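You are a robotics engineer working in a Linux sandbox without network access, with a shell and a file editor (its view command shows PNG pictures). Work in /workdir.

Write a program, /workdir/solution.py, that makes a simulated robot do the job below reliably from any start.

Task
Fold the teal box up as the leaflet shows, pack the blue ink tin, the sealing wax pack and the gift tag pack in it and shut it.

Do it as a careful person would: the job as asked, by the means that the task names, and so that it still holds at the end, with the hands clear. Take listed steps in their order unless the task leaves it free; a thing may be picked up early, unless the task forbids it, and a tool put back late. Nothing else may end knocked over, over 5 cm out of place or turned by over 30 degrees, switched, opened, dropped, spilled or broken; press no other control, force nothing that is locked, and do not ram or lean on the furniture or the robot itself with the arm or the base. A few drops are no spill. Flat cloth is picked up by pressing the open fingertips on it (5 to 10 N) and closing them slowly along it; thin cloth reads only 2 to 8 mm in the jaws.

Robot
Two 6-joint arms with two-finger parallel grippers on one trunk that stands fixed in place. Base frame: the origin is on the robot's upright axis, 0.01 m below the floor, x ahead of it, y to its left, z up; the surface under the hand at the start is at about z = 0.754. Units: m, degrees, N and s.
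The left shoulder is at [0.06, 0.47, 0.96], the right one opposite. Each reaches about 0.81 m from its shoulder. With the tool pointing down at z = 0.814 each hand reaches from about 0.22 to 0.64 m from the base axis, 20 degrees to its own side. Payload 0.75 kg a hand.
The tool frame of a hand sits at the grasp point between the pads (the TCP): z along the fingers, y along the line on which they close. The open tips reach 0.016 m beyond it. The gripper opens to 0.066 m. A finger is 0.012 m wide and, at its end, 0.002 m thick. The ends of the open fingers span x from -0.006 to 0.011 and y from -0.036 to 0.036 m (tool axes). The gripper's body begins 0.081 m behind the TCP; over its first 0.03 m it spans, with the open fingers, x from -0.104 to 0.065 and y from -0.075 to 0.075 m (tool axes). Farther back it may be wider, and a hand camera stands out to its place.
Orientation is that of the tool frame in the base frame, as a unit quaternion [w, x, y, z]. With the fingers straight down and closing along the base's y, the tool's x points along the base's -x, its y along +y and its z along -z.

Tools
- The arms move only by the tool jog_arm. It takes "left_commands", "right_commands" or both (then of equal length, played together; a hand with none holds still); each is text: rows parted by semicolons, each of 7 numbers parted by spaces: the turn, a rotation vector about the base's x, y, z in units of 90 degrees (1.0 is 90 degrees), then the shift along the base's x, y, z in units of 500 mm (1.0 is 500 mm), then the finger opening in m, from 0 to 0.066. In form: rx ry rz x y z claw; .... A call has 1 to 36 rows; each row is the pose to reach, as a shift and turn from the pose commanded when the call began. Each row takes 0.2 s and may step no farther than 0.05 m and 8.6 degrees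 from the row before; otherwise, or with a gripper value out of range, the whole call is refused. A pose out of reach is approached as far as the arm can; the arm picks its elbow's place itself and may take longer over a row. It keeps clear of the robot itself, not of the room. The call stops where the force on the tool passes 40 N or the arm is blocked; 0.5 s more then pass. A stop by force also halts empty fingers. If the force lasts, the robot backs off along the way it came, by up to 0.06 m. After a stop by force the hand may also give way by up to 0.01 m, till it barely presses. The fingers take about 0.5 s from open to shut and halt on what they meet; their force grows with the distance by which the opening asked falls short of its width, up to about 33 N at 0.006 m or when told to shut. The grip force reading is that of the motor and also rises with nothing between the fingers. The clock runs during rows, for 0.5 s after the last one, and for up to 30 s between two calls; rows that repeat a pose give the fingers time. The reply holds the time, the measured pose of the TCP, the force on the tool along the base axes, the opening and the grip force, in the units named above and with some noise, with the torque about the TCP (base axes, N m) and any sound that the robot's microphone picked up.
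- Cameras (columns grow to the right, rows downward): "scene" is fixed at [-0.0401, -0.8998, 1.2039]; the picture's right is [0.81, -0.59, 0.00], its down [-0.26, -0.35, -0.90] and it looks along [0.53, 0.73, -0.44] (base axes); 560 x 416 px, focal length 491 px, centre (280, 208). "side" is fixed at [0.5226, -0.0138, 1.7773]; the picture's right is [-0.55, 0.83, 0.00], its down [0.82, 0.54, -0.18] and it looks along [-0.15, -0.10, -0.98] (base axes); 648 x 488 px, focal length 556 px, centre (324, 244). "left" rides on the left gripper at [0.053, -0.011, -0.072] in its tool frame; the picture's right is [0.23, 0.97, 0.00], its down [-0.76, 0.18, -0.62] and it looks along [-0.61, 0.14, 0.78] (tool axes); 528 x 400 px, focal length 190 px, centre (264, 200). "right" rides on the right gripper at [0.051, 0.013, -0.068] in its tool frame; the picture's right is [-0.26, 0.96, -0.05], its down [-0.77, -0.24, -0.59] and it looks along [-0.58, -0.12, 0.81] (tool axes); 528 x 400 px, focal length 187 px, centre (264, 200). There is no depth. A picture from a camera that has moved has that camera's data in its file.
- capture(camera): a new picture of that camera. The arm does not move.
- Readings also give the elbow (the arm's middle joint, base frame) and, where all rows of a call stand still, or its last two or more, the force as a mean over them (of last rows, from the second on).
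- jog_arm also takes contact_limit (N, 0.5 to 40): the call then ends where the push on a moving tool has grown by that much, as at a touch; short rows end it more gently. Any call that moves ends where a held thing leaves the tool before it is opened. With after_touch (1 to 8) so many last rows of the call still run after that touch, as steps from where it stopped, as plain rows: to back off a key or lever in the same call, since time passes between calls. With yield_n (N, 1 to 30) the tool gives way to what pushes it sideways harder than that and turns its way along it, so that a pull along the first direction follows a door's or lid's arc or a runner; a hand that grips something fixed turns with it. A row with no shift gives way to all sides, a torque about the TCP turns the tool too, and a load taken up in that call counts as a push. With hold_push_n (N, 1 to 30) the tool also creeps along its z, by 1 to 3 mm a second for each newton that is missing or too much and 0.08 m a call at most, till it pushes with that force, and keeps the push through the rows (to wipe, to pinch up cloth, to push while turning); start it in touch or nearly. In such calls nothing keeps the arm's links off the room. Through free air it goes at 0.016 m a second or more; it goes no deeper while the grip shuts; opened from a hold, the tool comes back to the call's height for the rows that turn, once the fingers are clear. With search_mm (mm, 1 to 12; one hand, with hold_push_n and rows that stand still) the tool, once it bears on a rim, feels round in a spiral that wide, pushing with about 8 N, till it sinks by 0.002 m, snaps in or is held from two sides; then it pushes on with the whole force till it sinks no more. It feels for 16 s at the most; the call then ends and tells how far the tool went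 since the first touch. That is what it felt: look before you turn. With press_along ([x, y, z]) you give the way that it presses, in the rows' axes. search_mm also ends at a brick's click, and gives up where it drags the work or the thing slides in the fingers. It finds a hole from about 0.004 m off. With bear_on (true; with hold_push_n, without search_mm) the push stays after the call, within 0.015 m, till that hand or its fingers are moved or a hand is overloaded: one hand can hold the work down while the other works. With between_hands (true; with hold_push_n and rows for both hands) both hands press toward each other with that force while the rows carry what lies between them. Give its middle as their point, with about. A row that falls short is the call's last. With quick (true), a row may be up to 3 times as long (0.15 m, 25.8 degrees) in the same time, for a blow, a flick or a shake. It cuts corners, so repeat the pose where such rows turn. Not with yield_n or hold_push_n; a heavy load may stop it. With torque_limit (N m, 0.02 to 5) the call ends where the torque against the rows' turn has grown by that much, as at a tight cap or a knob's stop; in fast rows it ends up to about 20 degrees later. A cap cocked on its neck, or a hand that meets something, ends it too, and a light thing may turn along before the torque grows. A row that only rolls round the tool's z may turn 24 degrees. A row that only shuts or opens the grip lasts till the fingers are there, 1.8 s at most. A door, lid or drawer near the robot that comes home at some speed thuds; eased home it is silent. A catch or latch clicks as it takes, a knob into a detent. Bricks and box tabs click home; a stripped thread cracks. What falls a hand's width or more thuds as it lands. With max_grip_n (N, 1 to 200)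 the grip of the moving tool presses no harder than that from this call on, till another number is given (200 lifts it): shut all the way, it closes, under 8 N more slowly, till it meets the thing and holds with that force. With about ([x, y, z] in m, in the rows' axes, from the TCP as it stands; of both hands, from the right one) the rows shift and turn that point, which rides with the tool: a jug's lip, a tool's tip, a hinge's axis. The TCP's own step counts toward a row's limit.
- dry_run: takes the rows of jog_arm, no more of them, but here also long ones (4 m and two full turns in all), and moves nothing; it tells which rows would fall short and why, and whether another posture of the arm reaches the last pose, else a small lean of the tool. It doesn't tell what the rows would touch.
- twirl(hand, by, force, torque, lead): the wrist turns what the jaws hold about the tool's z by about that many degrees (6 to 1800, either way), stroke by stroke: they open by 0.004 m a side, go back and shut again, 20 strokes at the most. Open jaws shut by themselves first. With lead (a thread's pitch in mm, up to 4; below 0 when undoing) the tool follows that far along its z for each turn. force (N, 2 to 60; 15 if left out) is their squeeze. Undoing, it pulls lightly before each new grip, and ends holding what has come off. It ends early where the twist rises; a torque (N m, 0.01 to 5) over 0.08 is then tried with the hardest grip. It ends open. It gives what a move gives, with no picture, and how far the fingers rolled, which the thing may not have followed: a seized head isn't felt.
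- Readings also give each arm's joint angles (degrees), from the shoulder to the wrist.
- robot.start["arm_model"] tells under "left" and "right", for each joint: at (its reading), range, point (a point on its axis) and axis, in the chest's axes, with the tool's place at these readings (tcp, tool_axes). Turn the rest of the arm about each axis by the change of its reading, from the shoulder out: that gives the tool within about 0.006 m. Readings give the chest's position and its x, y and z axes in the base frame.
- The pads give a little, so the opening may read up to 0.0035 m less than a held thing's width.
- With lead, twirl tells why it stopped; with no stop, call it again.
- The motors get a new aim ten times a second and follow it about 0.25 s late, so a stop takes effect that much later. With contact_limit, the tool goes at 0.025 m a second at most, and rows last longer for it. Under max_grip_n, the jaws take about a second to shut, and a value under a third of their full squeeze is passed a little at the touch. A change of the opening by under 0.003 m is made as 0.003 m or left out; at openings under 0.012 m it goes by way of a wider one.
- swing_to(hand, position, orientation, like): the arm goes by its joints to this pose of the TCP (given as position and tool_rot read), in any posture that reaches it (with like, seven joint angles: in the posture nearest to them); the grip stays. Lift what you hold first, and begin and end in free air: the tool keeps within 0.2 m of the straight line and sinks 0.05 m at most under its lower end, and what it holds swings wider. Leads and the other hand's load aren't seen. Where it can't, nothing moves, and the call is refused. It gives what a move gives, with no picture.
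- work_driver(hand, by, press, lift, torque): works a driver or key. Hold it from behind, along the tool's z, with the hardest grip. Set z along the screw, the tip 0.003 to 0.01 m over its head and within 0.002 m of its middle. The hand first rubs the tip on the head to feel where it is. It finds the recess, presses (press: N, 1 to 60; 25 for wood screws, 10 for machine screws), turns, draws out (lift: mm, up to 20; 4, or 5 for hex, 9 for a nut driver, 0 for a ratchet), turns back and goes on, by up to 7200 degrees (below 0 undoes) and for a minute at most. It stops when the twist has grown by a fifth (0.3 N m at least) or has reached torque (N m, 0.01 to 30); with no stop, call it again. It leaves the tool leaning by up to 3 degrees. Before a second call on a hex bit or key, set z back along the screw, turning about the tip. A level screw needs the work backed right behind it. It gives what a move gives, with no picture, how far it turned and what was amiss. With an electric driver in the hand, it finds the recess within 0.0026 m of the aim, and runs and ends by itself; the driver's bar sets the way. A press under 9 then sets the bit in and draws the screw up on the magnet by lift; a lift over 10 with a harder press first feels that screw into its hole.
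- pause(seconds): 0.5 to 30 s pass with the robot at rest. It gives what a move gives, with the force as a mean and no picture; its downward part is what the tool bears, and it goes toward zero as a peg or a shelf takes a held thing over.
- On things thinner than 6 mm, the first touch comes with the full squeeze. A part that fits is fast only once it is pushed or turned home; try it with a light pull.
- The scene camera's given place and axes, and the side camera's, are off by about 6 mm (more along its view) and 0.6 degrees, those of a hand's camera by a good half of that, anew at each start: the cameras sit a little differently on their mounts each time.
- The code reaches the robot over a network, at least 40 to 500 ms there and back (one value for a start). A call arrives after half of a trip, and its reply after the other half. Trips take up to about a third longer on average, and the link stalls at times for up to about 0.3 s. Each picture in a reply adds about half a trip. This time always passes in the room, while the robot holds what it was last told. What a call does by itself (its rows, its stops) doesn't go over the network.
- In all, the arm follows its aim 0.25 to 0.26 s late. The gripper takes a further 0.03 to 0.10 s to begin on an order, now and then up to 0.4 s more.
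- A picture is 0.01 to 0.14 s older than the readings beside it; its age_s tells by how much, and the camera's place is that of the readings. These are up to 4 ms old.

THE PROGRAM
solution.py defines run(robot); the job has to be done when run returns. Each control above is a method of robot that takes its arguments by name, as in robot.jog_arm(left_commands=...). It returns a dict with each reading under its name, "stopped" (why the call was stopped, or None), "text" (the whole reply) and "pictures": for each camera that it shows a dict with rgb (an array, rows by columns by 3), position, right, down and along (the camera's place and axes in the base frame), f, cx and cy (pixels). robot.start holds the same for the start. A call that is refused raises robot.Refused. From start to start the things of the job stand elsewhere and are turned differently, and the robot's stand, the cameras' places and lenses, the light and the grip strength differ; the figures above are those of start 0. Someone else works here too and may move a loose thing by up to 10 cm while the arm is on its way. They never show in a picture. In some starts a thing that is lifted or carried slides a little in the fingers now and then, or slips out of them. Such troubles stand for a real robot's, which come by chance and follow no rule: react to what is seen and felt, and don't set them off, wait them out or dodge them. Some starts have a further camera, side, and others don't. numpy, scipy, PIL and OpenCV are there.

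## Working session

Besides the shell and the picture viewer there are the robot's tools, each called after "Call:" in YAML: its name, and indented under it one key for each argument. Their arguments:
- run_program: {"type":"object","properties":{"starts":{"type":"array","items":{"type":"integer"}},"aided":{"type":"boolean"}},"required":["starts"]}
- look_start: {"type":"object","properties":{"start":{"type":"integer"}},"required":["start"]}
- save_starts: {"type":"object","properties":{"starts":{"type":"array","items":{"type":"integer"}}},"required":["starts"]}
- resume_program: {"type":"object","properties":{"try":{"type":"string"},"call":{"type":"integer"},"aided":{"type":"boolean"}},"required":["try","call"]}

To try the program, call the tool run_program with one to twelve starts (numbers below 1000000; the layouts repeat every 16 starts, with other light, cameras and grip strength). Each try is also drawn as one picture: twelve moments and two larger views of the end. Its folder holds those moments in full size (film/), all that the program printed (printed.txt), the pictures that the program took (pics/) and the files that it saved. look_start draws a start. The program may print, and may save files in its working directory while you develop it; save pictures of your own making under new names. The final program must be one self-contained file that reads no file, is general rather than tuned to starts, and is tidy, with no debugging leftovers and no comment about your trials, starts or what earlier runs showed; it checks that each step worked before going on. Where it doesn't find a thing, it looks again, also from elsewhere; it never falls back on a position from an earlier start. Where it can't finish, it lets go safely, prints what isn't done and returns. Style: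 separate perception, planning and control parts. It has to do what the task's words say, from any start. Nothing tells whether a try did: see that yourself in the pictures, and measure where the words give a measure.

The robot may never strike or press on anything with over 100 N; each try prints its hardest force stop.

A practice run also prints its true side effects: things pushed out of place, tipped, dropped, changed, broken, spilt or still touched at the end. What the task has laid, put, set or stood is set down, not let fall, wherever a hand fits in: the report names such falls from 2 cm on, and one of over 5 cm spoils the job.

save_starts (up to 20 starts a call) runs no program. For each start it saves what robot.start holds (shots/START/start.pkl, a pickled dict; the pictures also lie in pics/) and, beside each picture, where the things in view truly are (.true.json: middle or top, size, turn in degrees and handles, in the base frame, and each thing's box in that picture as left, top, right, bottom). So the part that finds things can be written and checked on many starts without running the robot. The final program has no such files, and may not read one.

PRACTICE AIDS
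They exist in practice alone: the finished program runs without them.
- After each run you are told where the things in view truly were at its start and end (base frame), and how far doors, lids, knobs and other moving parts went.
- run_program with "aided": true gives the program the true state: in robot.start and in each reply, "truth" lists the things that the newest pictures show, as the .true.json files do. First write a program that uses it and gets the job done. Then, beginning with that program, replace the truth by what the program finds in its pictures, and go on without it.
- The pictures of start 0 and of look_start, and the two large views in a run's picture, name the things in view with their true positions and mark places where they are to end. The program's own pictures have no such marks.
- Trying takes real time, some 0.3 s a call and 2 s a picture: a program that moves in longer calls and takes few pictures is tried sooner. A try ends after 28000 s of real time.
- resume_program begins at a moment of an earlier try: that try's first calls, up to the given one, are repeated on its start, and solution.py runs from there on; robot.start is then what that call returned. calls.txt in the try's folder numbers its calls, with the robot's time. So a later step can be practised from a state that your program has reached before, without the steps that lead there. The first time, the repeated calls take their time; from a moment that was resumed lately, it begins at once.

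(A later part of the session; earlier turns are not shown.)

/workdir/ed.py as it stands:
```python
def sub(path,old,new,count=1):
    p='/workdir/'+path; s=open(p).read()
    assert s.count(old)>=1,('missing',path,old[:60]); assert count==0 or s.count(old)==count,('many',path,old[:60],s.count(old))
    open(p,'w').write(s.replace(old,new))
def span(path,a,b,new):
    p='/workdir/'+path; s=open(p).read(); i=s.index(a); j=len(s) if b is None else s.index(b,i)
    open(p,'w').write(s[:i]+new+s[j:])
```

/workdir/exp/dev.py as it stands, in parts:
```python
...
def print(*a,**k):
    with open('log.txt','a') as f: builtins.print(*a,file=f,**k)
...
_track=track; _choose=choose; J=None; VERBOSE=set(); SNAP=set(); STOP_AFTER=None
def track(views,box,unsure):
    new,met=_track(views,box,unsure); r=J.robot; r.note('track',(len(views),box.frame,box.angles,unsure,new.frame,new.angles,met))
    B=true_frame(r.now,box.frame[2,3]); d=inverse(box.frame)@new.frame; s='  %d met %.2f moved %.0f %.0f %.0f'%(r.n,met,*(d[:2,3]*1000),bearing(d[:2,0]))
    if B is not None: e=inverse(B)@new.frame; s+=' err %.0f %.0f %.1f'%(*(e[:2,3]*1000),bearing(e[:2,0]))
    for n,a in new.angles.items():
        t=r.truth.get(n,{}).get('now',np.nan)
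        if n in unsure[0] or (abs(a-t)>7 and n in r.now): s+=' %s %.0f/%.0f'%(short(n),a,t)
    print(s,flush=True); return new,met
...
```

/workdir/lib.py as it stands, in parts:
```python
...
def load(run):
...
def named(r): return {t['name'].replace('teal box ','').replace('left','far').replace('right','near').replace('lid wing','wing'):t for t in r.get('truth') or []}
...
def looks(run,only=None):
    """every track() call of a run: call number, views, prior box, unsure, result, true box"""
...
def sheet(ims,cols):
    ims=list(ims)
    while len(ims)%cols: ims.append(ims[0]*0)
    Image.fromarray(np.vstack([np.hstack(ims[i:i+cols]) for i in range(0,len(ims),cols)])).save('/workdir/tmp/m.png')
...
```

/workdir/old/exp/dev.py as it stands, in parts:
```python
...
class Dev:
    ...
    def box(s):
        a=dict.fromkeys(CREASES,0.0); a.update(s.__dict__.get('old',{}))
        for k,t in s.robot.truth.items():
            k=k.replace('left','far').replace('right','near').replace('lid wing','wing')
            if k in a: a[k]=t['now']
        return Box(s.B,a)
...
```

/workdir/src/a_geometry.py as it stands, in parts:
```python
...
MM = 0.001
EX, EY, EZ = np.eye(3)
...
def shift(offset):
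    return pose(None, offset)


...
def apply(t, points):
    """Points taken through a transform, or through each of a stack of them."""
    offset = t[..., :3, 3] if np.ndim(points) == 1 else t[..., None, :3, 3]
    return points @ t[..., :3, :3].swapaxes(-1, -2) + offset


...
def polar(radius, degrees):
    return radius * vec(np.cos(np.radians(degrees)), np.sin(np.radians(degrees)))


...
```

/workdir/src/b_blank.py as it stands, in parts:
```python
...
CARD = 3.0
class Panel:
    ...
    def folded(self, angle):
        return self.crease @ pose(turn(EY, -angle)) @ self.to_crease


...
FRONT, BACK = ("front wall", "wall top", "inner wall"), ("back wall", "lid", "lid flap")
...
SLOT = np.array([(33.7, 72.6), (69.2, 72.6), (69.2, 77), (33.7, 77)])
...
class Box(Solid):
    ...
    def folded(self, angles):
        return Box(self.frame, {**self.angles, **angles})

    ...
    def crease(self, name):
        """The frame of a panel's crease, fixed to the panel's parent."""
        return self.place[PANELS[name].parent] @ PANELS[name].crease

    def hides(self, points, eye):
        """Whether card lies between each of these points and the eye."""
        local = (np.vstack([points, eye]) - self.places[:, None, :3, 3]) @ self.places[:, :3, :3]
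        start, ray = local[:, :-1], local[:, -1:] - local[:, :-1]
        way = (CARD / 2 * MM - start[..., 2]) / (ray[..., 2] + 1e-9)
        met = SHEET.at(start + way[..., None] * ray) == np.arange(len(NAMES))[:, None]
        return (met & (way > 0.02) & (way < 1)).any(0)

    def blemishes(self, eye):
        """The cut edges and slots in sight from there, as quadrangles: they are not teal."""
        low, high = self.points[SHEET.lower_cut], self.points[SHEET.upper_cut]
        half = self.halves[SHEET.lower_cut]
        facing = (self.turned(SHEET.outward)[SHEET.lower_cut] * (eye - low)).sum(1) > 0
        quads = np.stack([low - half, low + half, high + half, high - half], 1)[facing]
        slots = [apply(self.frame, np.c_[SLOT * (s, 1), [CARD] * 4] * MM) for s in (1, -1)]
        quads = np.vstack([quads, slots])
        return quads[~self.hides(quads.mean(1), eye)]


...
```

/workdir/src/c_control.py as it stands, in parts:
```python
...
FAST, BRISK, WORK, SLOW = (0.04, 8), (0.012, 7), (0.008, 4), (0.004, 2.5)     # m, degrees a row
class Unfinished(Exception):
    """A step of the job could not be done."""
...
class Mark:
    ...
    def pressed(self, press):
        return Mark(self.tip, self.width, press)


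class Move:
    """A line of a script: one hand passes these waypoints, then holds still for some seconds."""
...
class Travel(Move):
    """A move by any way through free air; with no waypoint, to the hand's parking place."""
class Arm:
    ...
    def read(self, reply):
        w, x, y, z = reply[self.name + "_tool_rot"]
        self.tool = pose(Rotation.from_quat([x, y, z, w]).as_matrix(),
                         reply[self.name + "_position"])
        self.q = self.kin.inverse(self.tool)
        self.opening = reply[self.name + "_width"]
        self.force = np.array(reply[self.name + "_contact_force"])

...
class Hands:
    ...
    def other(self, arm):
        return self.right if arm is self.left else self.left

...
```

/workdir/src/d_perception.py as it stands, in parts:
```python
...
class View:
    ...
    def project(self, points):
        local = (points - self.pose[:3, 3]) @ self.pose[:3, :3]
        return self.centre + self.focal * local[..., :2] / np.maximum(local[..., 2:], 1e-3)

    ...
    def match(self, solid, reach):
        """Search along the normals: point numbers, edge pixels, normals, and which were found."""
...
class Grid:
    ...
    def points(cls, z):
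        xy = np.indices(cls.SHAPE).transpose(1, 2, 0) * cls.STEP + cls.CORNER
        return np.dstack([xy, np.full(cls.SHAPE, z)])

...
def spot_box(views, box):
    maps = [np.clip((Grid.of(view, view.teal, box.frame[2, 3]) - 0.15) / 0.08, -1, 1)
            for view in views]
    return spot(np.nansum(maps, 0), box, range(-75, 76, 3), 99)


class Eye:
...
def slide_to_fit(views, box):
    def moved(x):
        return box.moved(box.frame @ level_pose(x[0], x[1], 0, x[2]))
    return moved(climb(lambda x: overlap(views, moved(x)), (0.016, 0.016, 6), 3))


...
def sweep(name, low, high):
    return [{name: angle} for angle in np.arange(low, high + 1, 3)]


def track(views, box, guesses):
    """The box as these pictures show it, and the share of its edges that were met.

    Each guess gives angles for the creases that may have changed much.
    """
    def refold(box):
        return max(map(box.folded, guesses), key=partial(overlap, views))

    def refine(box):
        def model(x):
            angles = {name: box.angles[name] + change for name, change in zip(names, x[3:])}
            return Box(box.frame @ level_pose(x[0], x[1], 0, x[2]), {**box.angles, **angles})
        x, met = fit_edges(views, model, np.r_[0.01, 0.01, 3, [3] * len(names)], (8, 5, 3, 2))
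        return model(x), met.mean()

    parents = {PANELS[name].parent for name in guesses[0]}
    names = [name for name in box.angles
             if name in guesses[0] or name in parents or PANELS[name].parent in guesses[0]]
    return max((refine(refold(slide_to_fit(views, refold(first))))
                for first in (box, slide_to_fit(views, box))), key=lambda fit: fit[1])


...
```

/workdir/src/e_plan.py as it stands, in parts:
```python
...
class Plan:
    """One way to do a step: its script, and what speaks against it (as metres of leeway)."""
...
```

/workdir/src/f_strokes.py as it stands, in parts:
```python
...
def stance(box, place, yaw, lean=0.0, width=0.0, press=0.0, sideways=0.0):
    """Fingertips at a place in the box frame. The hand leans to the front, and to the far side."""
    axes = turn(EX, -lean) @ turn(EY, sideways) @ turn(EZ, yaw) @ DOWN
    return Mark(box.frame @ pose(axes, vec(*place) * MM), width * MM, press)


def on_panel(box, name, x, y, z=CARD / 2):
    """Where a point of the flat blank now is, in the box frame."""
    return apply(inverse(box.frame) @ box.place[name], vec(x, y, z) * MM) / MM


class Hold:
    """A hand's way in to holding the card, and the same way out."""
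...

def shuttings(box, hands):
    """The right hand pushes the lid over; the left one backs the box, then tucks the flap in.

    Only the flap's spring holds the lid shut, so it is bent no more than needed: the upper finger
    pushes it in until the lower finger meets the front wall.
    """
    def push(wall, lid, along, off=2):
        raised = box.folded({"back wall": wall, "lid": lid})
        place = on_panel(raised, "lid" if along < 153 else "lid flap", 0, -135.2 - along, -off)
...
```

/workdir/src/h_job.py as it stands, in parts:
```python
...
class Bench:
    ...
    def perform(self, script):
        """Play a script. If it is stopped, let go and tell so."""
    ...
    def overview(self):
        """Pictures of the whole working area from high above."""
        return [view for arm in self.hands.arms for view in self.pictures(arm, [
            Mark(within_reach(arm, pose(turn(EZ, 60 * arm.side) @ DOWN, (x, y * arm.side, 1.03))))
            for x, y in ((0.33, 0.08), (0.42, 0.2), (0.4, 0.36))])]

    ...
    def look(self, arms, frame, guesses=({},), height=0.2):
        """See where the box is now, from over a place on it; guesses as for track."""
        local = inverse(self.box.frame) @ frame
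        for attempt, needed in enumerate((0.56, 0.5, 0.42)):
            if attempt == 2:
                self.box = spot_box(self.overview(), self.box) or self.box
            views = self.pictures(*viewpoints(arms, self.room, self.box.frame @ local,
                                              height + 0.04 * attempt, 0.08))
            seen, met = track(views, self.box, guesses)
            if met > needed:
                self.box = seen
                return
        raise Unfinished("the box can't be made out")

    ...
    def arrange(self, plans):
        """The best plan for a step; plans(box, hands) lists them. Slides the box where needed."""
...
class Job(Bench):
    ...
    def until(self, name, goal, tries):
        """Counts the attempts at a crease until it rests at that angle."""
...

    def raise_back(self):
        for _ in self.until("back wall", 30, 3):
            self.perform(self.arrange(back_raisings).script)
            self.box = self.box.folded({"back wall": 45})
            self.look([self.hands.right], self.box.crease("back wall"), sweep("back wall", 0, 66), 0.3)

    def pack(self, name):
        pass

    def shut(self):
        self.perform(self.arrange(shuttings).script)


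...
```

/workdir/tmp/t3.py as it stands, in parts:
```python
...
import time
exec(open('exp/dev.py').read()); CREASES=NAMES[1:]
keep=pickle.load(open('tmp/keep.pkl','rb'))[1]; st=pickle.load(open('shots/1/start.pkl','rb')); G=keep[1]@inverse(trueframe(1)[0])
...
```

```bash
cd /workdir && ./py - <<'E'
from ed import *
p='src/f_strokes.py'
s=open(p).read(); i=s.index('def shuttings')
s=s[:i]+'''def lid_push(box, along, wall, lid, off=2):
    """The right fingertips on the outside of the lid, or farther along on its flap."""
    raised = box.folded({"back wall": wall, "lid": lid})
    place = on_panel(raised, "lid" if along < 153 else "lid flap", 0, -135.2 - along, -off)
    return stance(box, place, -90, 0.3 * max(wall + lid - 90, 0) - 50, 50)


def swing_lid(box, hands, along, last):
    """The left hand backs the front wall; the right one pushes the lid over. Both as holds."""
    push, first = partial(lid_push, box, along), (box.angles["back wall"], box.angles["lid"])
    return (Hold(hands.left, *[stance(box, (0, y, z), -90, 45, 60)
                               for y, z in ((140, 85), (105, 44), (87, 44))]),
            Hold(hands.right, push(*first, 45).raised(0.05), push(*first, 30),
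                 *[push(*angles) for angles in np.linspace(first, (90, min(last, 2 * first[1])), 7)],
                 *[push(91, lid) for lid in np.linspace(min(last, 2 * first[1]), last, 7)]))


def lid_creasings(box, hands):
    backing, swing = swing_lid(box, hands, 166, 60)
    yield Plan([swing.approach, *backing.begin, swing.take, Move(hands.right, swing.mark, hold=10),
                swing.release, *backing.end])


def shuttings(box, hands):
    """The right hand brings the lid down while the left one tucks its flap in.

    Only the flap's spring holds the lid shut, so it is bent no more than needed: the upper finger
    pushes it in until the lower finger meets the front wall.
    """
    def tuck(lid, flap, yaw, off=0, beyond=0):
        raised = box.folded({"back wall": 90, "lid": lid, "lid flap": flap})
        upper = on_panel(raised, "lid flap", 0, -318, -off)[1:] - (beyond, 0)
        return stance(box, (0, *(upper + polar(15, -60))), yaw, 60, 28)

    (left, right), flap = hands.arms, box.angles["lid flap"]
    backing, swing = swing_lid(box, hands, 125, 60)
    push = partial(lid_push, box, 125, 90)
    for yaw in (0, 180):
        bend = [tuck(69, angle, yaw) for angle in np.linspace(flap, 101, 7)]
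        yield Plan([swing.approach, *backing.begin, swing.take, backing.release,
                    Move(right, push(69)), Travel(left, tuck(69, flap, yaw, 30)), Move(left, *bend[:4]),
                    Move(left, *bend[4:]), Move(left, tuck(69, 101, yaw, 0, 6)),
                    *[move for lid in (71.5, 74, 76) for move in (
                        Move(right, push(lid + 2)), Move(left, tuck(lid - 0.5, 103, yaw, 0, 6)))],
                    Move(left, tuck(75, 100, yaw, 0, -30), tuck(65, 100, yaw, 0, -80), speed=BRISK),
                    Move(right, push(90), push(90).pressed(8), hold=15), Travel(left),
                    Move(right, push(90), push(90).raised(0.06))])
'''
open(p,'w').write(s)
sub('src/h_job.py','''        self.perform(self.arrange(shuttings).script)
''','''        guesses = [dict(zip(BACK, angles)) for angles in [
            (90, 90, 90), (87, 82, 94), *product((42, 48, 54), range(20, 65, 5), (20, 45, 65))]]
        for _ in range(2):
            creased = self.box.angles["lid"] > 15
            self.perform(self.arrange(shuttings if creased else lid_creasings).script)
            self.box = self.box.folded({"back wall": 48, "lid": 40})
            self.look([self.hands.right], self.box.frame @ shift(-0.06 * EY), guesses, 0.35)
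            if self.box.angles["back wall"] + self.box.angles["lid"] > 174:
                return
        raise Unfinished("the lid doesn't stay shut")
''')
E
./mk a
```

```text
(no output)
```

Call:
resume_program:
  try: "057_start7"
  call: 554
  aided: true

```text
start 7: the program ran to its end; ended at 1286 s after 46 calls; force stops 0; side effects: none; picture: runs/061_start7/film.png
truly, at the start (base frame, m): teal box middle [0.454, -0.204, 0.75], turned 173.0 degrees; blue ink tin middle [0.536, 0.052, 0.762], turned -168.0 degrees; teal box inside top [0.453, -0.205, 0.752], turned 173.0 degrees; sealing wax pack middle [0.526, 0.165, 0.763], turned 176.0 degrees; gift tag pack middle [0.509, 0.238, 0.762], turned -3.0 degrees; teal box right side middle [0.334, -0.189, 0.75], turned to 0.0 degrees (shut 90.0, open 0.0); teal box right front ear middle [0.347, -0.082, 0.75], turned to -0.0 degrees (shut 90.0, open 0.0); picking tray middle [0.518, 0.139, 0.755], turned 6.0 degrees; teal box right back ear middle [0.321, -0.295, 0.75], turned to 0.0 degrees (shut 90.0, open 0.0); teal box inner wall middle [0.474, -0.037, 0.75], turned to -0.0 degrees (shut 90.0, open 0.0); teal box front wall middle [0.467, -0.096, 0.75], turned to -0.0 degrees (shut 90.0, open 0.0); teal box wall top middle [0.471, -0.066, 0.75], turned to -0.0 degrees (shut 90.0, open 0.0); teal box back wall middle [0.44, -0.311, 0.75], turned to -0.0 degrees (shut 90.0, open 0.0); teal box right lid wing middle [0.318, -0.403, 0.75], turned to 0.0 degrees (shut 90.0, open 0.0); teal box left side middle [0.573, -0.219, 0.75], turned to 0.0 degrees (shut 90.0, open 0.0); teal box left front ear middle [0.587, -0.112, 0.75], turned to -0.0 degrees (shut 90.0, open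 0.0)
truly, at the end (base frame, m): teal box middle [0.417, -0.139, 0.75], turned -166.0 degrees; blue ink tin middle [0.536, 0.052, 0.762], turned -168.0 degrees; teal box inside top [0.417, -0.141, 0.752], turned -166.0 degrees; sealing wax pack middle [0.526, 0.165, 0.763], turned 176.0 degrees; gift tag pack middle [0.509, 0.238, 0.762], turned -3.0 degrees; teal box right lid wing middle [0.359, -0.268, 0.872], turned to 93.7 degrees (shut 90.0, open 0.0); teal box lid flap middle [0.449, -0.264, 0.957], turned to 48.9 degrees (shut 90.0, open 0.0); teal box lid middle [0.449, -0.265, 0.865], turned to 33.4 degrees (shut 90.0, open 0.0); teal box right back ear middle [0.373, -0.231, 0.777], turned to 90.2 degrees (shut 90.0, open 0.0); teal box left lid wing middle [0.529, -0.225, 0.872], turned to 94.9 degrees (shut 90.0, open 0.0); teal box back wall middle [0.442, -0.236, 0.77], turned to 47.3 degrees (shut 90.0, open 0.0); teal box right side middle [0.326, -0.163, 0.777], turned to 89.5 degrees (shut 90.0, open 0.0); teal box left back ear middle [0.499, -0.199, 0.777], turned to 90.0 degrees (shut 90.0, open 0.0); teal box wall top middle [0.398, -0.063, 0.804], turned to 89.2 degrees (shut 90.0, open 0.0); teal box inner wall middle [0.399, -0.067, 0.778], turned to 90.0 degrees (shut 90.0, open 0.0); teal box left side middle [0.508, -0.116, 0.777], turned to 89.4 degrees (shut 90.0, open 0.0)
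truly, parts that move: teal box right side turns from 90 (shut) to 0 (open) degrees: 0 at the start, 0 to 89.5 on the way, 89.5 at the end; teal box right front ear turns from 90 (shut) to 0 (open) degrees: -0 at the start, -0 to 89.6 on the way, 89.6 at the end; teal box right back ear turns from 90 (shut) to 0 (open) degrees: 0 at the start, 0 to 90.2 on the way, 90.2 at the end; teal box inner wall turns from 90 (shut) to 0 (open) degrees: -0 at the start, -0 to 90 on the way, 90 at the end; teal box front wall turns from 90 (shut) to 0 (open) degrees: -0 at the start, -0 to 89.5 on the way, 89.5 at the end; teal box wall top turns from 90 (shut) to 0 (open) degrees: -0 at the start, -0 to 89.2 on the way, 89.2 at the end; teal box back wall turns from 90 (shut) to 0 (open) degrees: -0 at the start, -0 to 90.5 on the way, 47.3 at the end; teal box right lid wing turns from 90 (shut) to 0 (open) degrees: 0 at the start, 0 to 93.7 on the way, 93.7 at the end
shut the lid | 33 LF 48/49
  599 met 0.21 moved 39 16 4 err 40 -45 -85.4 BW 38/47 lid 49/33 LF 66/49

FAILED the box can't be made out
```

```bash
cd /workdir && ./last | cut -c1-170 | tail -n +5
```

```text
== shut the lid:  [r0 14]     561   WT=89 FW=90 IW=90 NFE=90 LF=43 FS=90 NS=90 nwing=94 FBE=90 fwing=95 | box -1 -2 0 | l e -1 0 -0 w60 g0 F -3 7 2
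     564   LF=48 lid=60 BW=90 | box 1 -1 -0 | r e 0 2 2 w50 g0 F -7 -3 1
     567   | box 1 -1 -0 | r e 0 2 2 w50 g0 F -6 -3 1
     570   NBE=90 lid=33 BW=47 | box 1 -1 -0 | r e -0 -0 -1 w50 g0 F 0 1 -4
     572   | box 1 -1 -0 | l e -1 -1 1 w60 g0 F 3 -6 -5
  577 met 0.55 moved 1 0 0 err -0 2 0.3 BW 47/47 lid 35/33 LF 48/49
  581 met 0.49 moved 1 0 0 err -0 1 0.4 BW 48/47 lid 34/33 LF 48/49
  599 met 0.21 moved 39 16 4 err 40 -45 -85.4 BW 38/47 lid 49/33 LF 66/49

FAILED the box can't be made out
```

```bash
cd /workdir && cat ov.py retrack.py; ./py - <<'E'
from lib import *
ims=[]
for run,c in (('061_start7',[577]),('057_start7',[398,549])):
    for n,views,prior,g,res,true in looks(run,c):
        for v in views:
            im=cv2.resize((255*((v.rgb-4).clip(0,255)/255)**.8).astype('u1'),None,fx=1,fy=1)
            idx,pix,nor,found=v.match(res,2); p0=v.project(res.points[idx]); ok=found&(np.abs(((p0-pix)*nor).sum(1))<1.5)
            for p,o in zip(p0,ok): cv2.circle(im,tuple(np.int32(p)),1,(255,255,0) if o else (255,0,0),-1)
            ims.append(im)
        f=np.nan_to_num(views[-1].field,nan=-2); ims.append(np.dstack([((f+2)/3*255).astype('u1')]*3))
        print(views[0].eye.table,views[0].eye.card)
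sheet(ims,3)
E
```

```text
"""ov.py RUN|START call...: the looks ending at these calls; red = estimate, yellow = truth"""
from lib import *
run=sys.argv[1] if '_' in sys.argv[1] else lastrun(sys.argv[1])
ims=[overlay(v,new,true) for n,views,old,unsure,new,true in looks(run,[int(a) for a in sys.argv[2:]]) for v in views]
sheet(ims,2 if len(ims)<=4 else 3)
"""retrack.py RUN...: redo every look with the present code; print those that are off"""
from lib import *
E=[]
for run in sys.argv[1:]:
  for n,views,old,unsure,new,true in looks(run):
    old=old.folded({k:a for k,a in true.angles.items() if k not in unsure and abs(old.angles[k]-a)>12})
    b,met=track(views,old,unsure); e=inverse(true.frame)@b.frame
    E.append((run,n,met,*(e[:2,3]*1000),bearing(e[:2,0]),max([b.angles[k]-true.angles[k] for k in unsure] or [0],key=abs),list(unsure)))
  m=np.median([e[3:5] for e in E if e[0]==run],0); R=[e for e in E if e[0]==run]
  print(run,'n',len(R),'bias',m,'met',np.percentile([e[2] for e in R],[0,25,50]))
  for e in R:
    if np.hypot(*(e[3:5]-m))>2.5 or abs(e[6])>4 or e[2]<.45: print('   %d met %.2f err %.0f %.0f %.1f ang %.0f'%e[1:7],e[7])
0.010181904 0.40335715
0.010181904 0.40335715
0.010181904 0.40335715
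```

View /workdir/tmp/m.png

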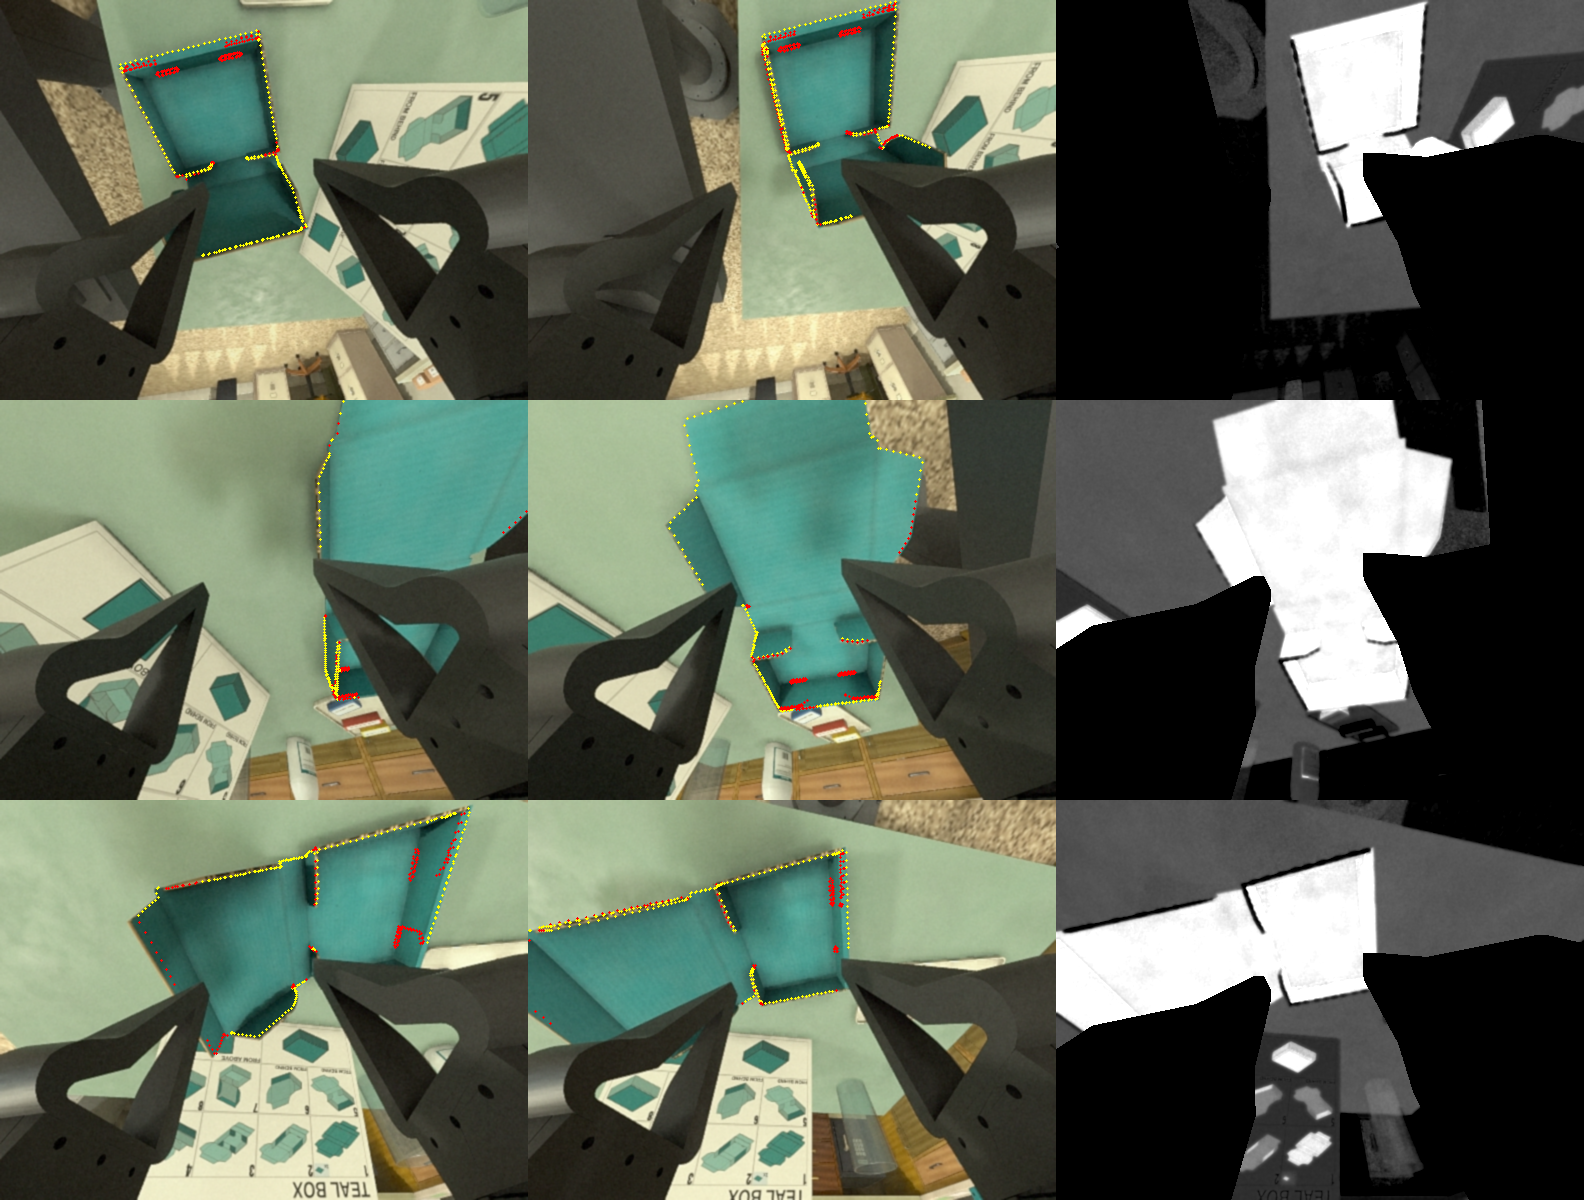

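```bash
cd /workdir && ./py - <<'E'
from ed import *
p='src/b_blank.py'
sub(p,"(met & (way > 0.02) & (way < 1))","(met & (way > 0.003) & (way < 1))")
sub(p,'''        slots = [apply(self.frame, np.c_[SLOT * (s, 1), [CARD] * 4] * MM) for s in (1, -1)]
        quads = np.vstack([quads, slots])
''','''        if self.angles["front wall"] < 80:
            slots = [apply(self.frame, np.c_[SLOT * (s, 1), [CARD] * 4] * MM) for s in (1, -1)]
            quads = np.vstack([quads, slots])
''')
p='src/d_perception.py'
sub(p,'''def track(views, box, guesses):
    """The box as these pictures show it, and the share of its edges that were met.

    Each guess gives angles for the creases that may have changed much.
    """''','''def track(views, box, guesses, anywhere=False):
    """The box as these pictures show it, and the share of its edges that were met.

    Each guess gives angles for the creases that may have changed much.
    """''')
sub(p,'''    return max((refine(refold(slide_to_fit(views, refold(first))))
                for first in (box, slide_to_fit(views, box))), key=lambda fit: fit[1])''','''    firsts = [box, slide_to_fit(views, box), anywhere and spot_box(views, box)]
    return max((refine(refold(slide_to_fit(views, refold(first)))) for first in firsts if first),
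               key=lambda fit: fit[1])''')
p='src/h_job.py'
sub(p,"self.box = spot_box(self.overview(), self.box) or self.box","self.box = track(self.overview(), self.box, guesses, anywhere=True)[0]")
sub(p,'''    def raise_back(self):
        for _ in self.until("back wall", 30, 3):
            self.perform(self.arrange(back_raisings).script)
            self.box = self.box.folded({"back wall": 45})
            self.look([self.hands.right], self.box.crease("back wall"), sweep("back wall", 0, 66), 0.3)
''','''    def look_at_lid(self, guesses):
        """Each guess holds the angles of the back wall, the lid and its flap."""
        self.box = self.box.folded({"back wall": 45, "lid": 30})     # where it stands highest
        self.look([self.hands.right], self.box.frame @ shift(-0.06 * EY),
                  [dict(zip(BACK, angles)) for angles in guesses], 0.35)

    def raise_back(self):
        for _ in self.until("back wall", 30, 3):
            self.perform(self.arrange(back_raisings).script)
            self.look_at_lid(product(range(0, 60, 4), [0], (25, 45)))
''')
span(p,"        guesses = [dict(zip(BACK, angles)) for angles in [","            if self.box.angles[\"back wall\"] + self","""        for _ in range(2):
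            creased = self.box.angles["lid"] > 15
            self.perform(self.arrange(shuttings if creased else lid_creasings).script)
            self.look_at_lid([(90, 90, 90), (87, 82, 94), (42, 0, 45),
                              *product((44, 52), range(24, 65, 8), (20, 45, 65))])
""")
sub('exp/dev.py',"def track(views,box,unsure):\n    new,met=_track(views,box,unsure)","def track(views,box,unsure,**kw):\n    new,met=_track(views,box,unsure,**kw)")
E
tail -32 src/h_job.py | head -20; sed -i 's/k not in unsure and/k not in unsure[0] and/; s/for k in unsure\]/for k in unsure[0]]/; s/list(unsure)/list(unsure[0])/' retrack.py; ./py retrack.py 057_start7 051_start13 2>&1 | tail -20; ./mk a
```

```text
        self.look([self.hands.right], self.box.frame @ shift(-0.06 * EY),
                  [dict(zip(BACK, angles)) for angles in guesses], 0.35)

    def raise_back(self):
        for _ in self.until("back wall", 30, 3):
            self.perform(self.arrange(back_raisings).script)
            self.look_at_lid(product(range(0, 60, 4), [0], (25, 45)))

    def pack(self, name):
        pass

    def shut(self):
        for _ in range(2):
            creased = self.box.angles["lid"] > 15
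            self.perform(self.arrange(shuttings if creased else lid_creasings).script)
            self.look_at_lid([(90, 90, 90), (87, 82, 94), (42, 0, 45),
                              *product((44, 52), range(24, 65, 8), (20, 45, 65))])
            if self.box.angles["back wall"] + self.box.angles["lid"] > 174:
                return
        raise Unfinished("the lid doesn't stay shut")
057_start7 n 34 bias [-1.71  2.11] met [0.75 0.8  0.83]
   300 met 0.86 err -2 2 0.6 ang -6 ['far wing']
   451 met 0.81 err -1 3 0.2 ang -5 ['near wing']
   531 met 0.82 err 1 2 -0.1 ang 0 []
   553 met 0.78 err 1 2 -0.3 ang -1 ['back wall']
Traceback (most recent call last):
  File "/workdir/retrack.py", line 6, in <module>
    old=old.folded({k:a for k,a in true.angles.items() if k not in unsure[0] and abs(old.angles[k]-a)>12})
                                                                   ~~~~~~^^^
KeyError: 0
```

```bash
cd /workdir && ./py - <<'E'
from ed import *
p='src/h_job.py'
span(p,"    def look_at_lid(self, guesses):","    def pack(self","""    def look_at_lid(self, *states):
        \"\"\"Each state holds angles of the back wall, lid and flap. The hand avoids the first.\"\"\"
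        guesses = [dict(zip(BACK, angles)) for angles in states]
        self.box = self.box.folded(guesses[0])
        self.look([self.hands.right], self.box.frame @ shift(-0.06 * EY), guesses, 0.35)

    def raise_back(self):
        for _ in self.until("back wall", 30, 3):
            self.perform(self.arrange(back_raisings).script)
            self.look_at_lid(*product(range(48, -1, -4), [0], (25, 45)))

""")
sub(p,"""            self.look_at_lid([(90, 90, 90), (87, 82, 94), (42, 0, 45),
                              *product((44, 52), range(24, 65, 8), (20, 45, 65))])
""","""            self.look_at_lid((47, 33, 48), (90, 90, 90), (87, 82, 94), (42, 0, 45),
                             *product((44, 52), range(24, 65, 8), (20, 45, 65)))
""")
E
./mk a
```

```text
(no output)
```

Call:
resume_program:
  try: "057_start7"
  call: 554
  aided: true

```text
start 7: the program ran to its end; ended at 1319 s after 65 calls; force stops 0; side effects: none; picture: runs/062_start7/film.png
truly, at the start (base frame, m): teal box middle [0.454, -0.204, 0.75], turned 173.0 degrees; blue ink tin middle [0.536, 0.052, 0.762], turned -168.0 degrees; teal box inside top [0.453, -0.205, 0.752], turned 173.0 degrees; sealing wax pack middle [0.526, 0.165, 0.763], turned 176.0 degrees; gift tag pack middle [0.509, 0.238, 0.762], turned -3.0 degrees; teal box right side middle [0.334, -0.189, 0.75], turned to 0.0 degrees (shut 90.0, open 0.0); teal box right front ear middle [0.347, -0.082, 0.75], turned to -0.0 degrees (shut 90.0, open 0.0); picking tray middle [0.518, 0.139, 0.755], turned 6.0 degrees; teal box right back ear middle [0.321, -0.295, 0.75], turned to 0.0 degrees (shut 90.0, open 0.0); teal box inner wall middle [0.474, -0.037, 0.75], turned to -0.0 degrees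 (shut 90.0, open 0.0); teal box front wall middle [0.467, -0.096, 0.75], turned to -0.0 degrees (shut 90.0, open 0.0); teal box wall top middle [0.471, -0.066, 0.75], turned to -0.0 degrees (shut 90.0, open 0.0); teal box back wall middle [0.44, -0.311, 0.75], turned to -0.0 degrees (shut 90.0, open 0.0); teal box right lid wing middle [0.318, -0.403, 0.75], turned to 0.0 degrees (shut 90.0, open 0.0); teal box left side middle [0.573, -0.219, 0.75], turned to 0.0 degrees (shut 90.0, open 0.0); teal box left front ear middle [0.587, -0.112, 0.75], turned to -0.0 degrees (shut 90.0, open 0.0)
truly, at the end (base frame, m): teal box middle [0.425, -0.166, 0.75], turned -166.0 degrees; blue ink tin middle [0.536, 0.052, 0.762], turned -168.0 degrees; teal box inside top [0.426, -0.167, 0.752], turned -166.0 degrees; sealing wax pack middle [0.526, 0.165, 0.763], turned 176.0 degrees; gift tag pack middle [0.509, 0.238, 0.762], turned -3.0 degrees; teal box right lid wing middle [0.359, -0.265, 0.865], turned to 93.7 degrees (shut 90.0, open 0.0); teal box lid flap middle [0.443, -0.237, 0.96], turned to 18.1 degrees (shut 90.0, open 0.0); teal box lid middle [0.45, -0.263, 0.866], turned to 52.5 degrees (shut 90.0, open 0.0); teal box right back ear middle [0.381, -0.258, 0.777], turned to 89.0 degrees (shut 90.0, open 0.0); teal box back wall middle [0.449, -0.262, 0.771], turned to 49.3 degrees (shut 90.0, open 0.0); teal box right side middle [0.334, -0.189, 0.777], turned to 89.4 degrees (shut 90.0, open 0.0); teal box left lid wing middle [0.53, -0.222, 0.865], turned to 94.8 degrees (shut 90.0, open 0.0); teal box left back ear middle [0.507, -0.227, 0.777], turned to 88.6 degrees (shut 90.0, open 0.0); teal box wall top middle [0.406, -0.09, 0.804], turned to 89.2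 degrees (shut 90.0, open 0.0); teal box inner wall middle [0.407, -0.093, 0.778], turned to 90.1 degrees (shut 90.0, open 0.0); teal box front wall middle [0.406, -0.086, 0.777], turned to 89.5 degrees (shut 90.0, open 0.0)
truly, parts that move: teal box right side turns from 90 (shut) to 0 (open) degrees: 0 at the start, 0 to 89.5 on the way, 89.4 at the end; teal box right front ear turns from 90 (shut) to 0 (open) degrees: -0 at the start, -0 to 89.6 on the way, 89.6 at the end; teal box right back ear turns from 90 (shut) to 0 (open) degrees: 0 at the start, 0 to 90.2 on the way, 89 at the end; teal box inner wall turns from 90 (shut) to 0 (open) degrees: -0 at the start, -0 to 90.1 on the way, 90.1 at the end; teal box front wall turns from 90 (shut) to 0 (open) degrees: -0 at the start, -0 to 89.5 on the way, 89.5 at the end; teal box wall top turns from 90 (shut) to 0 (open) degrees: -0 at the start, -0 to 89.2 on the way, 89.2 at the end; teal box back wall turns from 90 (shut) to 0 (open) degrees: -0 at the start, -0 to 90.5 on the way, 49.3 at the end; teal box right lid wing turns from 90 (shut) to 0 (open) degrees: 0 at the start, 0 to 93.7 on the way, 93.7 at the end
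shut the lid | 49 g0 F 0 -0 -4
  618 met 0.74 moved 2 -28 -0 err 0 2 0.3 BW 52/49 lid 50/52 LF 19/18

FAILED the lid doesn't stay shut
```

```bash
cd /workdir && ./last | cut -c1-170 | tail -n +9
```

```text
     572   | box 1 -1 -0 | l e -1 -1 1 w60 g0 F 2 -7 -5
  577 met 0.83 moved 1 1 0 err -0 2 0.4 BW 45/48 lid 38/34 LF 46/49
 [r0 13]     581   | box -0 -2 -1 | l e 1 0 -1 w60 g0 F -3 7 3
     583   lid=58 BW=90 | box 1 -1 -0 | r e 2 -2 0 w49 g0 F -6 -3 1
     585   | box 0 -1 -1 | l e -0 -1 -1 w60 g0 F 3 -7 -5
     587   lid=66 | box 1 1 -1 | r e 2 -0 2 w50 g0 F -4 -3 2
     590   LF=55 lid=70 | box 2 -11 -1 | l e 1 0 2 w28 g0 F -2 6 4
     592   lid=72 | box 1 -25 -1 | l e 1 -0 2 w28 g0 F -3 7 4
     594   | box 2 -31 -1 | l e 1 -0 2 w28 g0 F -2 7 3
     596   LF=50 lid=75 | box 1 -31 -1 | r e 2 -1 2 w49 g0 F -6 -4 1
     598   | box 1 -32 -1 | l e 0 -1 2 w28 g0 F -2 7 5
     600   lid=77 | box 1 -32 -1 | r e 1 -1 1 w49 g0 F -6 -3 1
     602   | box 1 -32 -1 | l e -0 -1 2 w28 g0 F -1 6 3
     604   lid=78 | box 1 -32 -1 | r e 2 -1 1 w49 g0 F -6 -4 2
     606   | box 1 -32 -1 | l e -1 -1 2 w28 g0 F -2 6 5
     608   | box 1 -32 -1 | l e -0 -1 1 w28 g0 F 2 -6 -4
     611   LF=1 lid=89 | box 2 -32 -1 | r e 2 -1 2 w50 g0 F 2 -1 13
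     614   LF=18 lid=72 BW=85 | box 2 -30 -1 | r e 1 -1 -0 w49 g0 F 0 -0 -4
  618 met 0.74 moved 2 -28 -0 err 0 2 0.3 BW 52/49 lid 50/52 LF 19/18

FAILED the lid doesn't stay shut
```

```bash
cd /workdir && ./py - <<'E'
from ed import *
p='src/f_strokes.py'
s=open(p).read(); i=s.index('def lid_push')
s=s[:i]+'''def lid_push(box, along, wall, lid, off=2):
    """Both fingertips on the outside of the lid, or farther along on its flap."""
    raised = box.folded({"back wall": wall, "lid": lid})
    place = on_panel(raised, "lid" if along < 153 else "lid flap", 0, -135.2 - along, -off)
    return stance(box, place, -90, 0.3 * max(wall + lid - 90, 0) - 50, 56)


def tucks(box, hands):
    """The right hand pushes the lid over, and the left one tucks its flap in; each backs the other.

    Only the flap's spring holds the lid shut, so it is bent no more than needed: the upper finger
    pushes it in until the lower finger meets the front wall.
    """
    def tuck(yaw, lid, flap, beyond=0):
        raised = box.folded({"back wall": 90, "lid": lid, "lid flap": flap})
        upper = on_panel(raised, "lid flap", 0, -318, 0)[1:] - (beyond, 0)
        return stance(box, (0, *(upper + polar(15, -60))), yaw, 60, 28)

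    def backing(arm, *places):
        return Hold(arm, *[stance(box, (0, y, z), -90, 45 * arm.side, 56) for y, z in places])

    (left, right), (wall, lid, flap) = hands.arms, map(box.angles.get, BACK)
    push, upright = partial(lid_push, box, 166), min(50, 2 * lid)
    swing = [push(*angles) for angles in (*np.linspace((wall, lid), (90, upright), 7),
                                          *np.linspace((91, upright), (91, 60), 7))]
    before = backing(left, (140, 85), (105, 44), (87, 44))
    behind = backing(right, (40, 165), (-50, 135), (-115, 75), (-110, 42), (-83, 42))
    for finger in (partial(tuck, yaw) for yaw in (0, 180)):
        bend = [finger(*values) for values in np.linspace((63, flap + 4, 0), (69, 101, 7), 7)]
        yield Plan([Travel(right, push(wall, lid, 45).raised(0.05)), *before.begin,
                    Move(right, push(wall, lid, 30), *swing, speed=BRISK), before.release,
                    Travel(left, finger(52, flap, -50)),
                    Move(left, finger(52, flap), finger(59, flap), bend[0]),
                    Move(right, push(91, 48)), Move(right, *behind.approach.marks), behind.take,
                    Move(left, *bend[:4]), Move(left, *bend[4:]), Move(left, finger(75.5, 103, 7)),
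                    Move(left, finger(75, 100, -30), finger(65, 100, -80), speed=BRISK),
                    behind.release, Travel(left)])


def lid_presses(box, hands):
    push = partial(lid_push, box, 125, 90)
    yield Plan([Travel(hands.right, push(60)),
                Move(hands.right, push(75), push(90), push(90).pressed(8), hold=15),
                Move(hands.right, push(90), push(60))])
'''
open(p,'w').write(s)
p='src/h_job.py'
sub(p,'''        for _ in range(2):
            creased = self.box.angles["lid"] > 15
            self.perform(self.arrange(shuttings if creased else lid_creasings).script)
''','''        for _ in range(2):
            tucked = self.box.angles["back wall"] > 75
            self.perform(self.arrange(lid_presses if tucked else tucks).script)
''')
sub(p,"(90, 90, 90), (87, 82, 94), (42, 0, 45),\n","(42, 0, 45), *product([88], range(76, 94, 3), [92]),\n")
E
./mk a
```

```text
(no output)
```

Call:
resume_program:
  try: "057_start7"
  call: 554
  aided: true

```text
start 7: the program ran to its end; ended at 1349 s after 95 calls; force stops 0; side effects: none; picture: runs/063_start7/film.png
truly, at the start (base frame, m): teal box middle [0.454, -0.204, 0.75], turned 173.0 degrees; blue ink tin middle [0.536, 0.052, 0.762], turned -168.0 degrees; teal box inside top [0.453, -0.205, 0.752], turned 173.0 degrees; sealing wax pack middle [0.526, 0.165, 0.763], turned 176.0 degrees; gift tag pack middle [0.509, 0.238, 0.762], turned -3.0 degrees; teal box right side middle [0.334, -0.189, 0.75], turned to 0.0 degrees (shut 90.0, open 0.0); teal box right front ear middle [0.347, -0.082, 0.75], turned to -0.0 degrees (shut 90.0, open 0.0); picking tray middle [0.518, 0.139, 0.755], turned 6.0 degrees; teal box right back ear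 middle [0.321, -0.295, 0.75], turned to 0.0 degrees (shut 90.0, open 0.0); teal box inner wall middle [0.474, -0.037, 0.75], turned to -0.0 degrees (shut 90.0, open 0.0); teal box front wall middle [0.467, -0.096, 0.75], turned to -0.0 degrees (shut 90.0, open 0.0); teal box wall top middle [0.471, -0.066, 0.75], turned to -0.0 degrees (shut 90.0, open 0.0); teal box back wall middle [0.44, -0.311, 0.75], turned to -0.0 degrees (shut 90.0, open 0.0); teal box right lid wing middle [0.318, -0.403, 0.75], turned to 0.0 degrees (shut 90.0, open 0.0); teal box left side middle [0.573, -0.219, 0.75], turned to 0.0 degrees (shut 90.0, open 0.0); teal box left front ear middle [0.587, -0.112, 0.75], turned to -0.0 degrees (shut 90.0, open 0.0)
truly, at the end (base frame, m): teal box middle [0.405, -0.035, 0.802], turned -175.0 degrees; blue ink tin middle [0.536, 0.053, 0.762], turned -168.0 degrees; teal box inside top [0.405, -0.037, 0.802], turned -175.0 degrees; sealing wax pack middle [0.526, 0.166, 0.763], turned 176.0 degrees; gift tag pack middle [0.509, 0.238, 0.762], turned -3.0 degrees; teal box lid flap middle [0.425, -0.293, 0.84], turned to 46.8 degrees (shut 90.0, open 0.0); teal box right lid wing middle [0.331, -0.22, 0.805], turned to 93.5 degrees (shut 90.0, open 0.0); teal box lid middle [0.419, -0.219, 0.785], turned to 26.7 degrees (shut 90.0, open 0.0); teal box left lid wing middle [0.507, -0.206, 0.805], turned to 94.8 degrees (shut 90.0, open 0.0); teal box right back ear middle [0.346, -0.117, 0.773], turned to 90.0 degrees (shut 90.0, open 0.0); teal box right side middle [0.312, -0.059, 0.823], turned to 89.5 degrees (shut 90.0, open 0.0); teal box back wall middle [0.412, -0.125, 0.75], turned to 39.2 degrees (shut 90.0, open 0.0); teal box left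 back ear middle [0.476, -0.107, 0.773], turned to 89.6 degrees (shut 90.0, open 0.0); teal box front wall middle [0.401, 0.011, 0.874], turned to 89.5 degrees (shut 90.0, open 0.0); teal box wall top middle [0.403, -0.008, 0.893], turned to 88.9 degrees (shut 90.0, open 0.0); picking tray middle [0.518, 0.139, 0.755], turned 6.0 degrees
truly, parts that move: teal box right side turns from 90 (shut) to 0 (open) degrees: 0 at the start, 0 to 89.5 on the way, 89.5 at the end; teal box right front ear turns from 90 (shut) to 0 (open) degrees: -0 at the start, -0 to 89.6 on the way, 89.6 at the end; teal box right back ear turns from 90 (shut) to 0 (open) degrees: 0 at the start, 0 to 90.2 on the way, 90 at the end; teal box inner wall turns from 90 (shut) to 0 (open) degrees: -0 at the start, -0 to 90.3 on the way, 90.3 at the end; teal box front wall turns from 90 (shut) to 0 (open) degrees: -0 at the start, -0 to 90.5 on the way, 89.5 at the end; teal box wall top turns from 90 (shut) to 0 (open) degrees: -0 at the start, -0 to 89.2 on the way, 88.9 at the end; teal box back wall turns from 90 (shut) to 0 (open) degrees: -0 at the start, -0 to 90.5 on the way, 39.2 at the end; teal box right lid wing turns from 90 (shut) to 0 (open) degrees: 0 at the start, 0 to 93.7 on the way, 93.5 at the end
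shut the lid | -0/27 LF 47/47
  648 met 0.33 moved 9 17 -7 err 9 -4 -6.5 BW 40/39 lid -2/27 LF 45/47

FAILED the box can't be made out
```

```bash
cd /workdir && ./last | cut -c1-170 | tail -n +5
```

```text
== shut the lid:  [r0 12]     561   WT=89 FW=90 IW=90 NFE=90 LF=43 FS=90 NS=90 nwing=94 FBE=90 fwing=95 | box -1 -2 0 | l e 0 1 -0 w56 g0 F -3 7 2
     564   LF=49 lid=61 BW=90 | box 1 -0 -0 | r e 1 1 2 w55 g0 F -7 -3 1
     566   | box 1 -1 -0 | l e -1 -1 0 w56 g0 F 2 -6 -5
     569   LF=51 lid=69 | box 1 -2 -0 | l e -0 -1 2 w28 g0 F 0 -1 3
     571   | box 1 -2 -0 | r e -0 0 -1 w55 g0 F 7 3 -2
     573   | box 1 -2 -0 | r e -0 0 -0 w55 g0 F 7 3 -1
     575   LF=54 NBE=90 | box 1 -1 -1 | r e -0 -1 1 w55 g0 F 4 -1 -2
     577   LF=72 lid=72 | box 2 -0 -1 | l e 1 -0 2 w28 g0 F -2 8 5
     579   LF=76 BW=86 lid=79 | box 8 -7 -2 | l e 8 2 5 w28 g0 F -2 14 7
     581   LF=78 | box 9 -11 -2 | l e 10 -4 22 w29 g0 F -5 17 17
     583   BW=54 lid=43 | box 4 31 -1 | l e -1 -1 2 w28 g0 F 2 -6 -4
     585   LF=50 lid=56 BW=73 | box -3 48 -6 tilt 1 | r e 1 -0 1 w55 g0 F -7 -2 0
  590 met 0.40 moved -9 18 -6 err -1 -31 0.5 BW 44/49 lid 62/44 LF 66/50
  594 met 0.73 moved -5 52 -6 err -1 3 0.4 BW 51/49 lid 42/44 LF 52/50
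 [r0 12]     598   lid=44 BW=49 | box 1 -3 -0 | l e -0 0 -0 w56 g0 F -4 5 2
     600   LF=85 lid=56 | box 0 -1 -1 | r e 2 1 3 w56 g0 F -6 -5 2
     602   | box 0 -1 -1 | l e -1 -1 -0 w56 g0 F 4 -5 -5
     605   | box 0 -1 -1 | l e -0 -0 1 w28 g0 F 1 -0 3
     607   LF=63 lid=59 | box -2 -6 -0 | r e -1 1 1 w56 g0 F 7 4 -1
     609   LF=66 lid=60 | box -2 -8 -0 | r e -1 1 1 w56 g0 F 7 4 0
     611   BW=36 lid=20 LF=91 | box 1 24 -1 tilt 36 | r e 3 -4 1 w56 g0 F -7 -4 4
     613   BW=34 | box 10 17 -2 tilt 34 | l e 12 2 13 w29 g0 F -6 18 14
     615   BW=29 | box 21 7 -4 tilt 29 | l e 26 10 15 w29 g0 F -6 27 18
     617   BW=23 | box 27 4 -5 tilt 23 | l e 34 17 6 w28 g0 F -3 25 14
     619   lid=26 BW=40 LF=59 | box 15 48 -4 tilt 46 | l e -0 -1 2 w28 g0 F 3 -5 -6
     621   | box 15 53 -4 tilt 39 | r e 1 1 1 w56 g0 F -6 -4 1
  626 met 0.33 moved 17 35 -9 err 3 -18 -4.9 BW 41/39 lid 22/27 LF 65/47
  630 met 0.36 moved 19 48 -9 err 4 -1 -5.2 BW 40/39 lid 21/27 LF 21/47
  644 met 0.21 moved 13 32 -3 err -0 -25 0.6 BW 39/39 lid -0/27 LF 47/47
  648 met 0.33 moved 9 17 -7 err 9 -4 -6.5 BW 40/39 lid -2/27 LF 45/47

FAILED the box can't be made out
```

```bash
cd /workdir && ./py - <<'E'
from lib import *
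for n,name,kw,r,note in load('063_start7'):
    if 597<=n<=609 and r:
        T=named(r); print(n,name,{k:T[k]['now'] for k in BACK if k in T})
E
sed -i 's/0.04\]/float(os.environ.get("DZ",0.04))]/g' show.py; DZ=0.1 ./py show.py last 4 scene 1,3,7,8,13,14,15,16
```

```text
597 jog_arm {'back wall': 49.2, 'lid': 44.1, 'lid flap': 49.6}
598 capture {'back wall': 49.2, 'lid': 44.1, 'lid flap': 49.6}
599 jog_arm {'lid': 56.5, 'lid flap': 84.8}
600 capture {'lid': 56.5, 'lid flap': 84.8}
601 jog_arm {'lid': 56.5, 'lid flap': 84.8}
602 capture {'lid': 56.5, 'lid flap': 84.8}
603 jog_arm {'lid': 56.5, 'lid flap': 84.8}
604 jog_arm {'lid': 56.5, 'lid flap': 84.8}
605 capture {'lid': 56.5, 'lid flap': 84.8}
606 jog_arm {'lid': 59.1, 'lid flap': 63.0}
607 capture {'lid': 59.1, 'lid flap': 62.8}
608 jog_arm {'lid': 60.4, 'lid flap': 65.7}
609 capture {'lid': 60.4, 'lid flap': 65.7}
```

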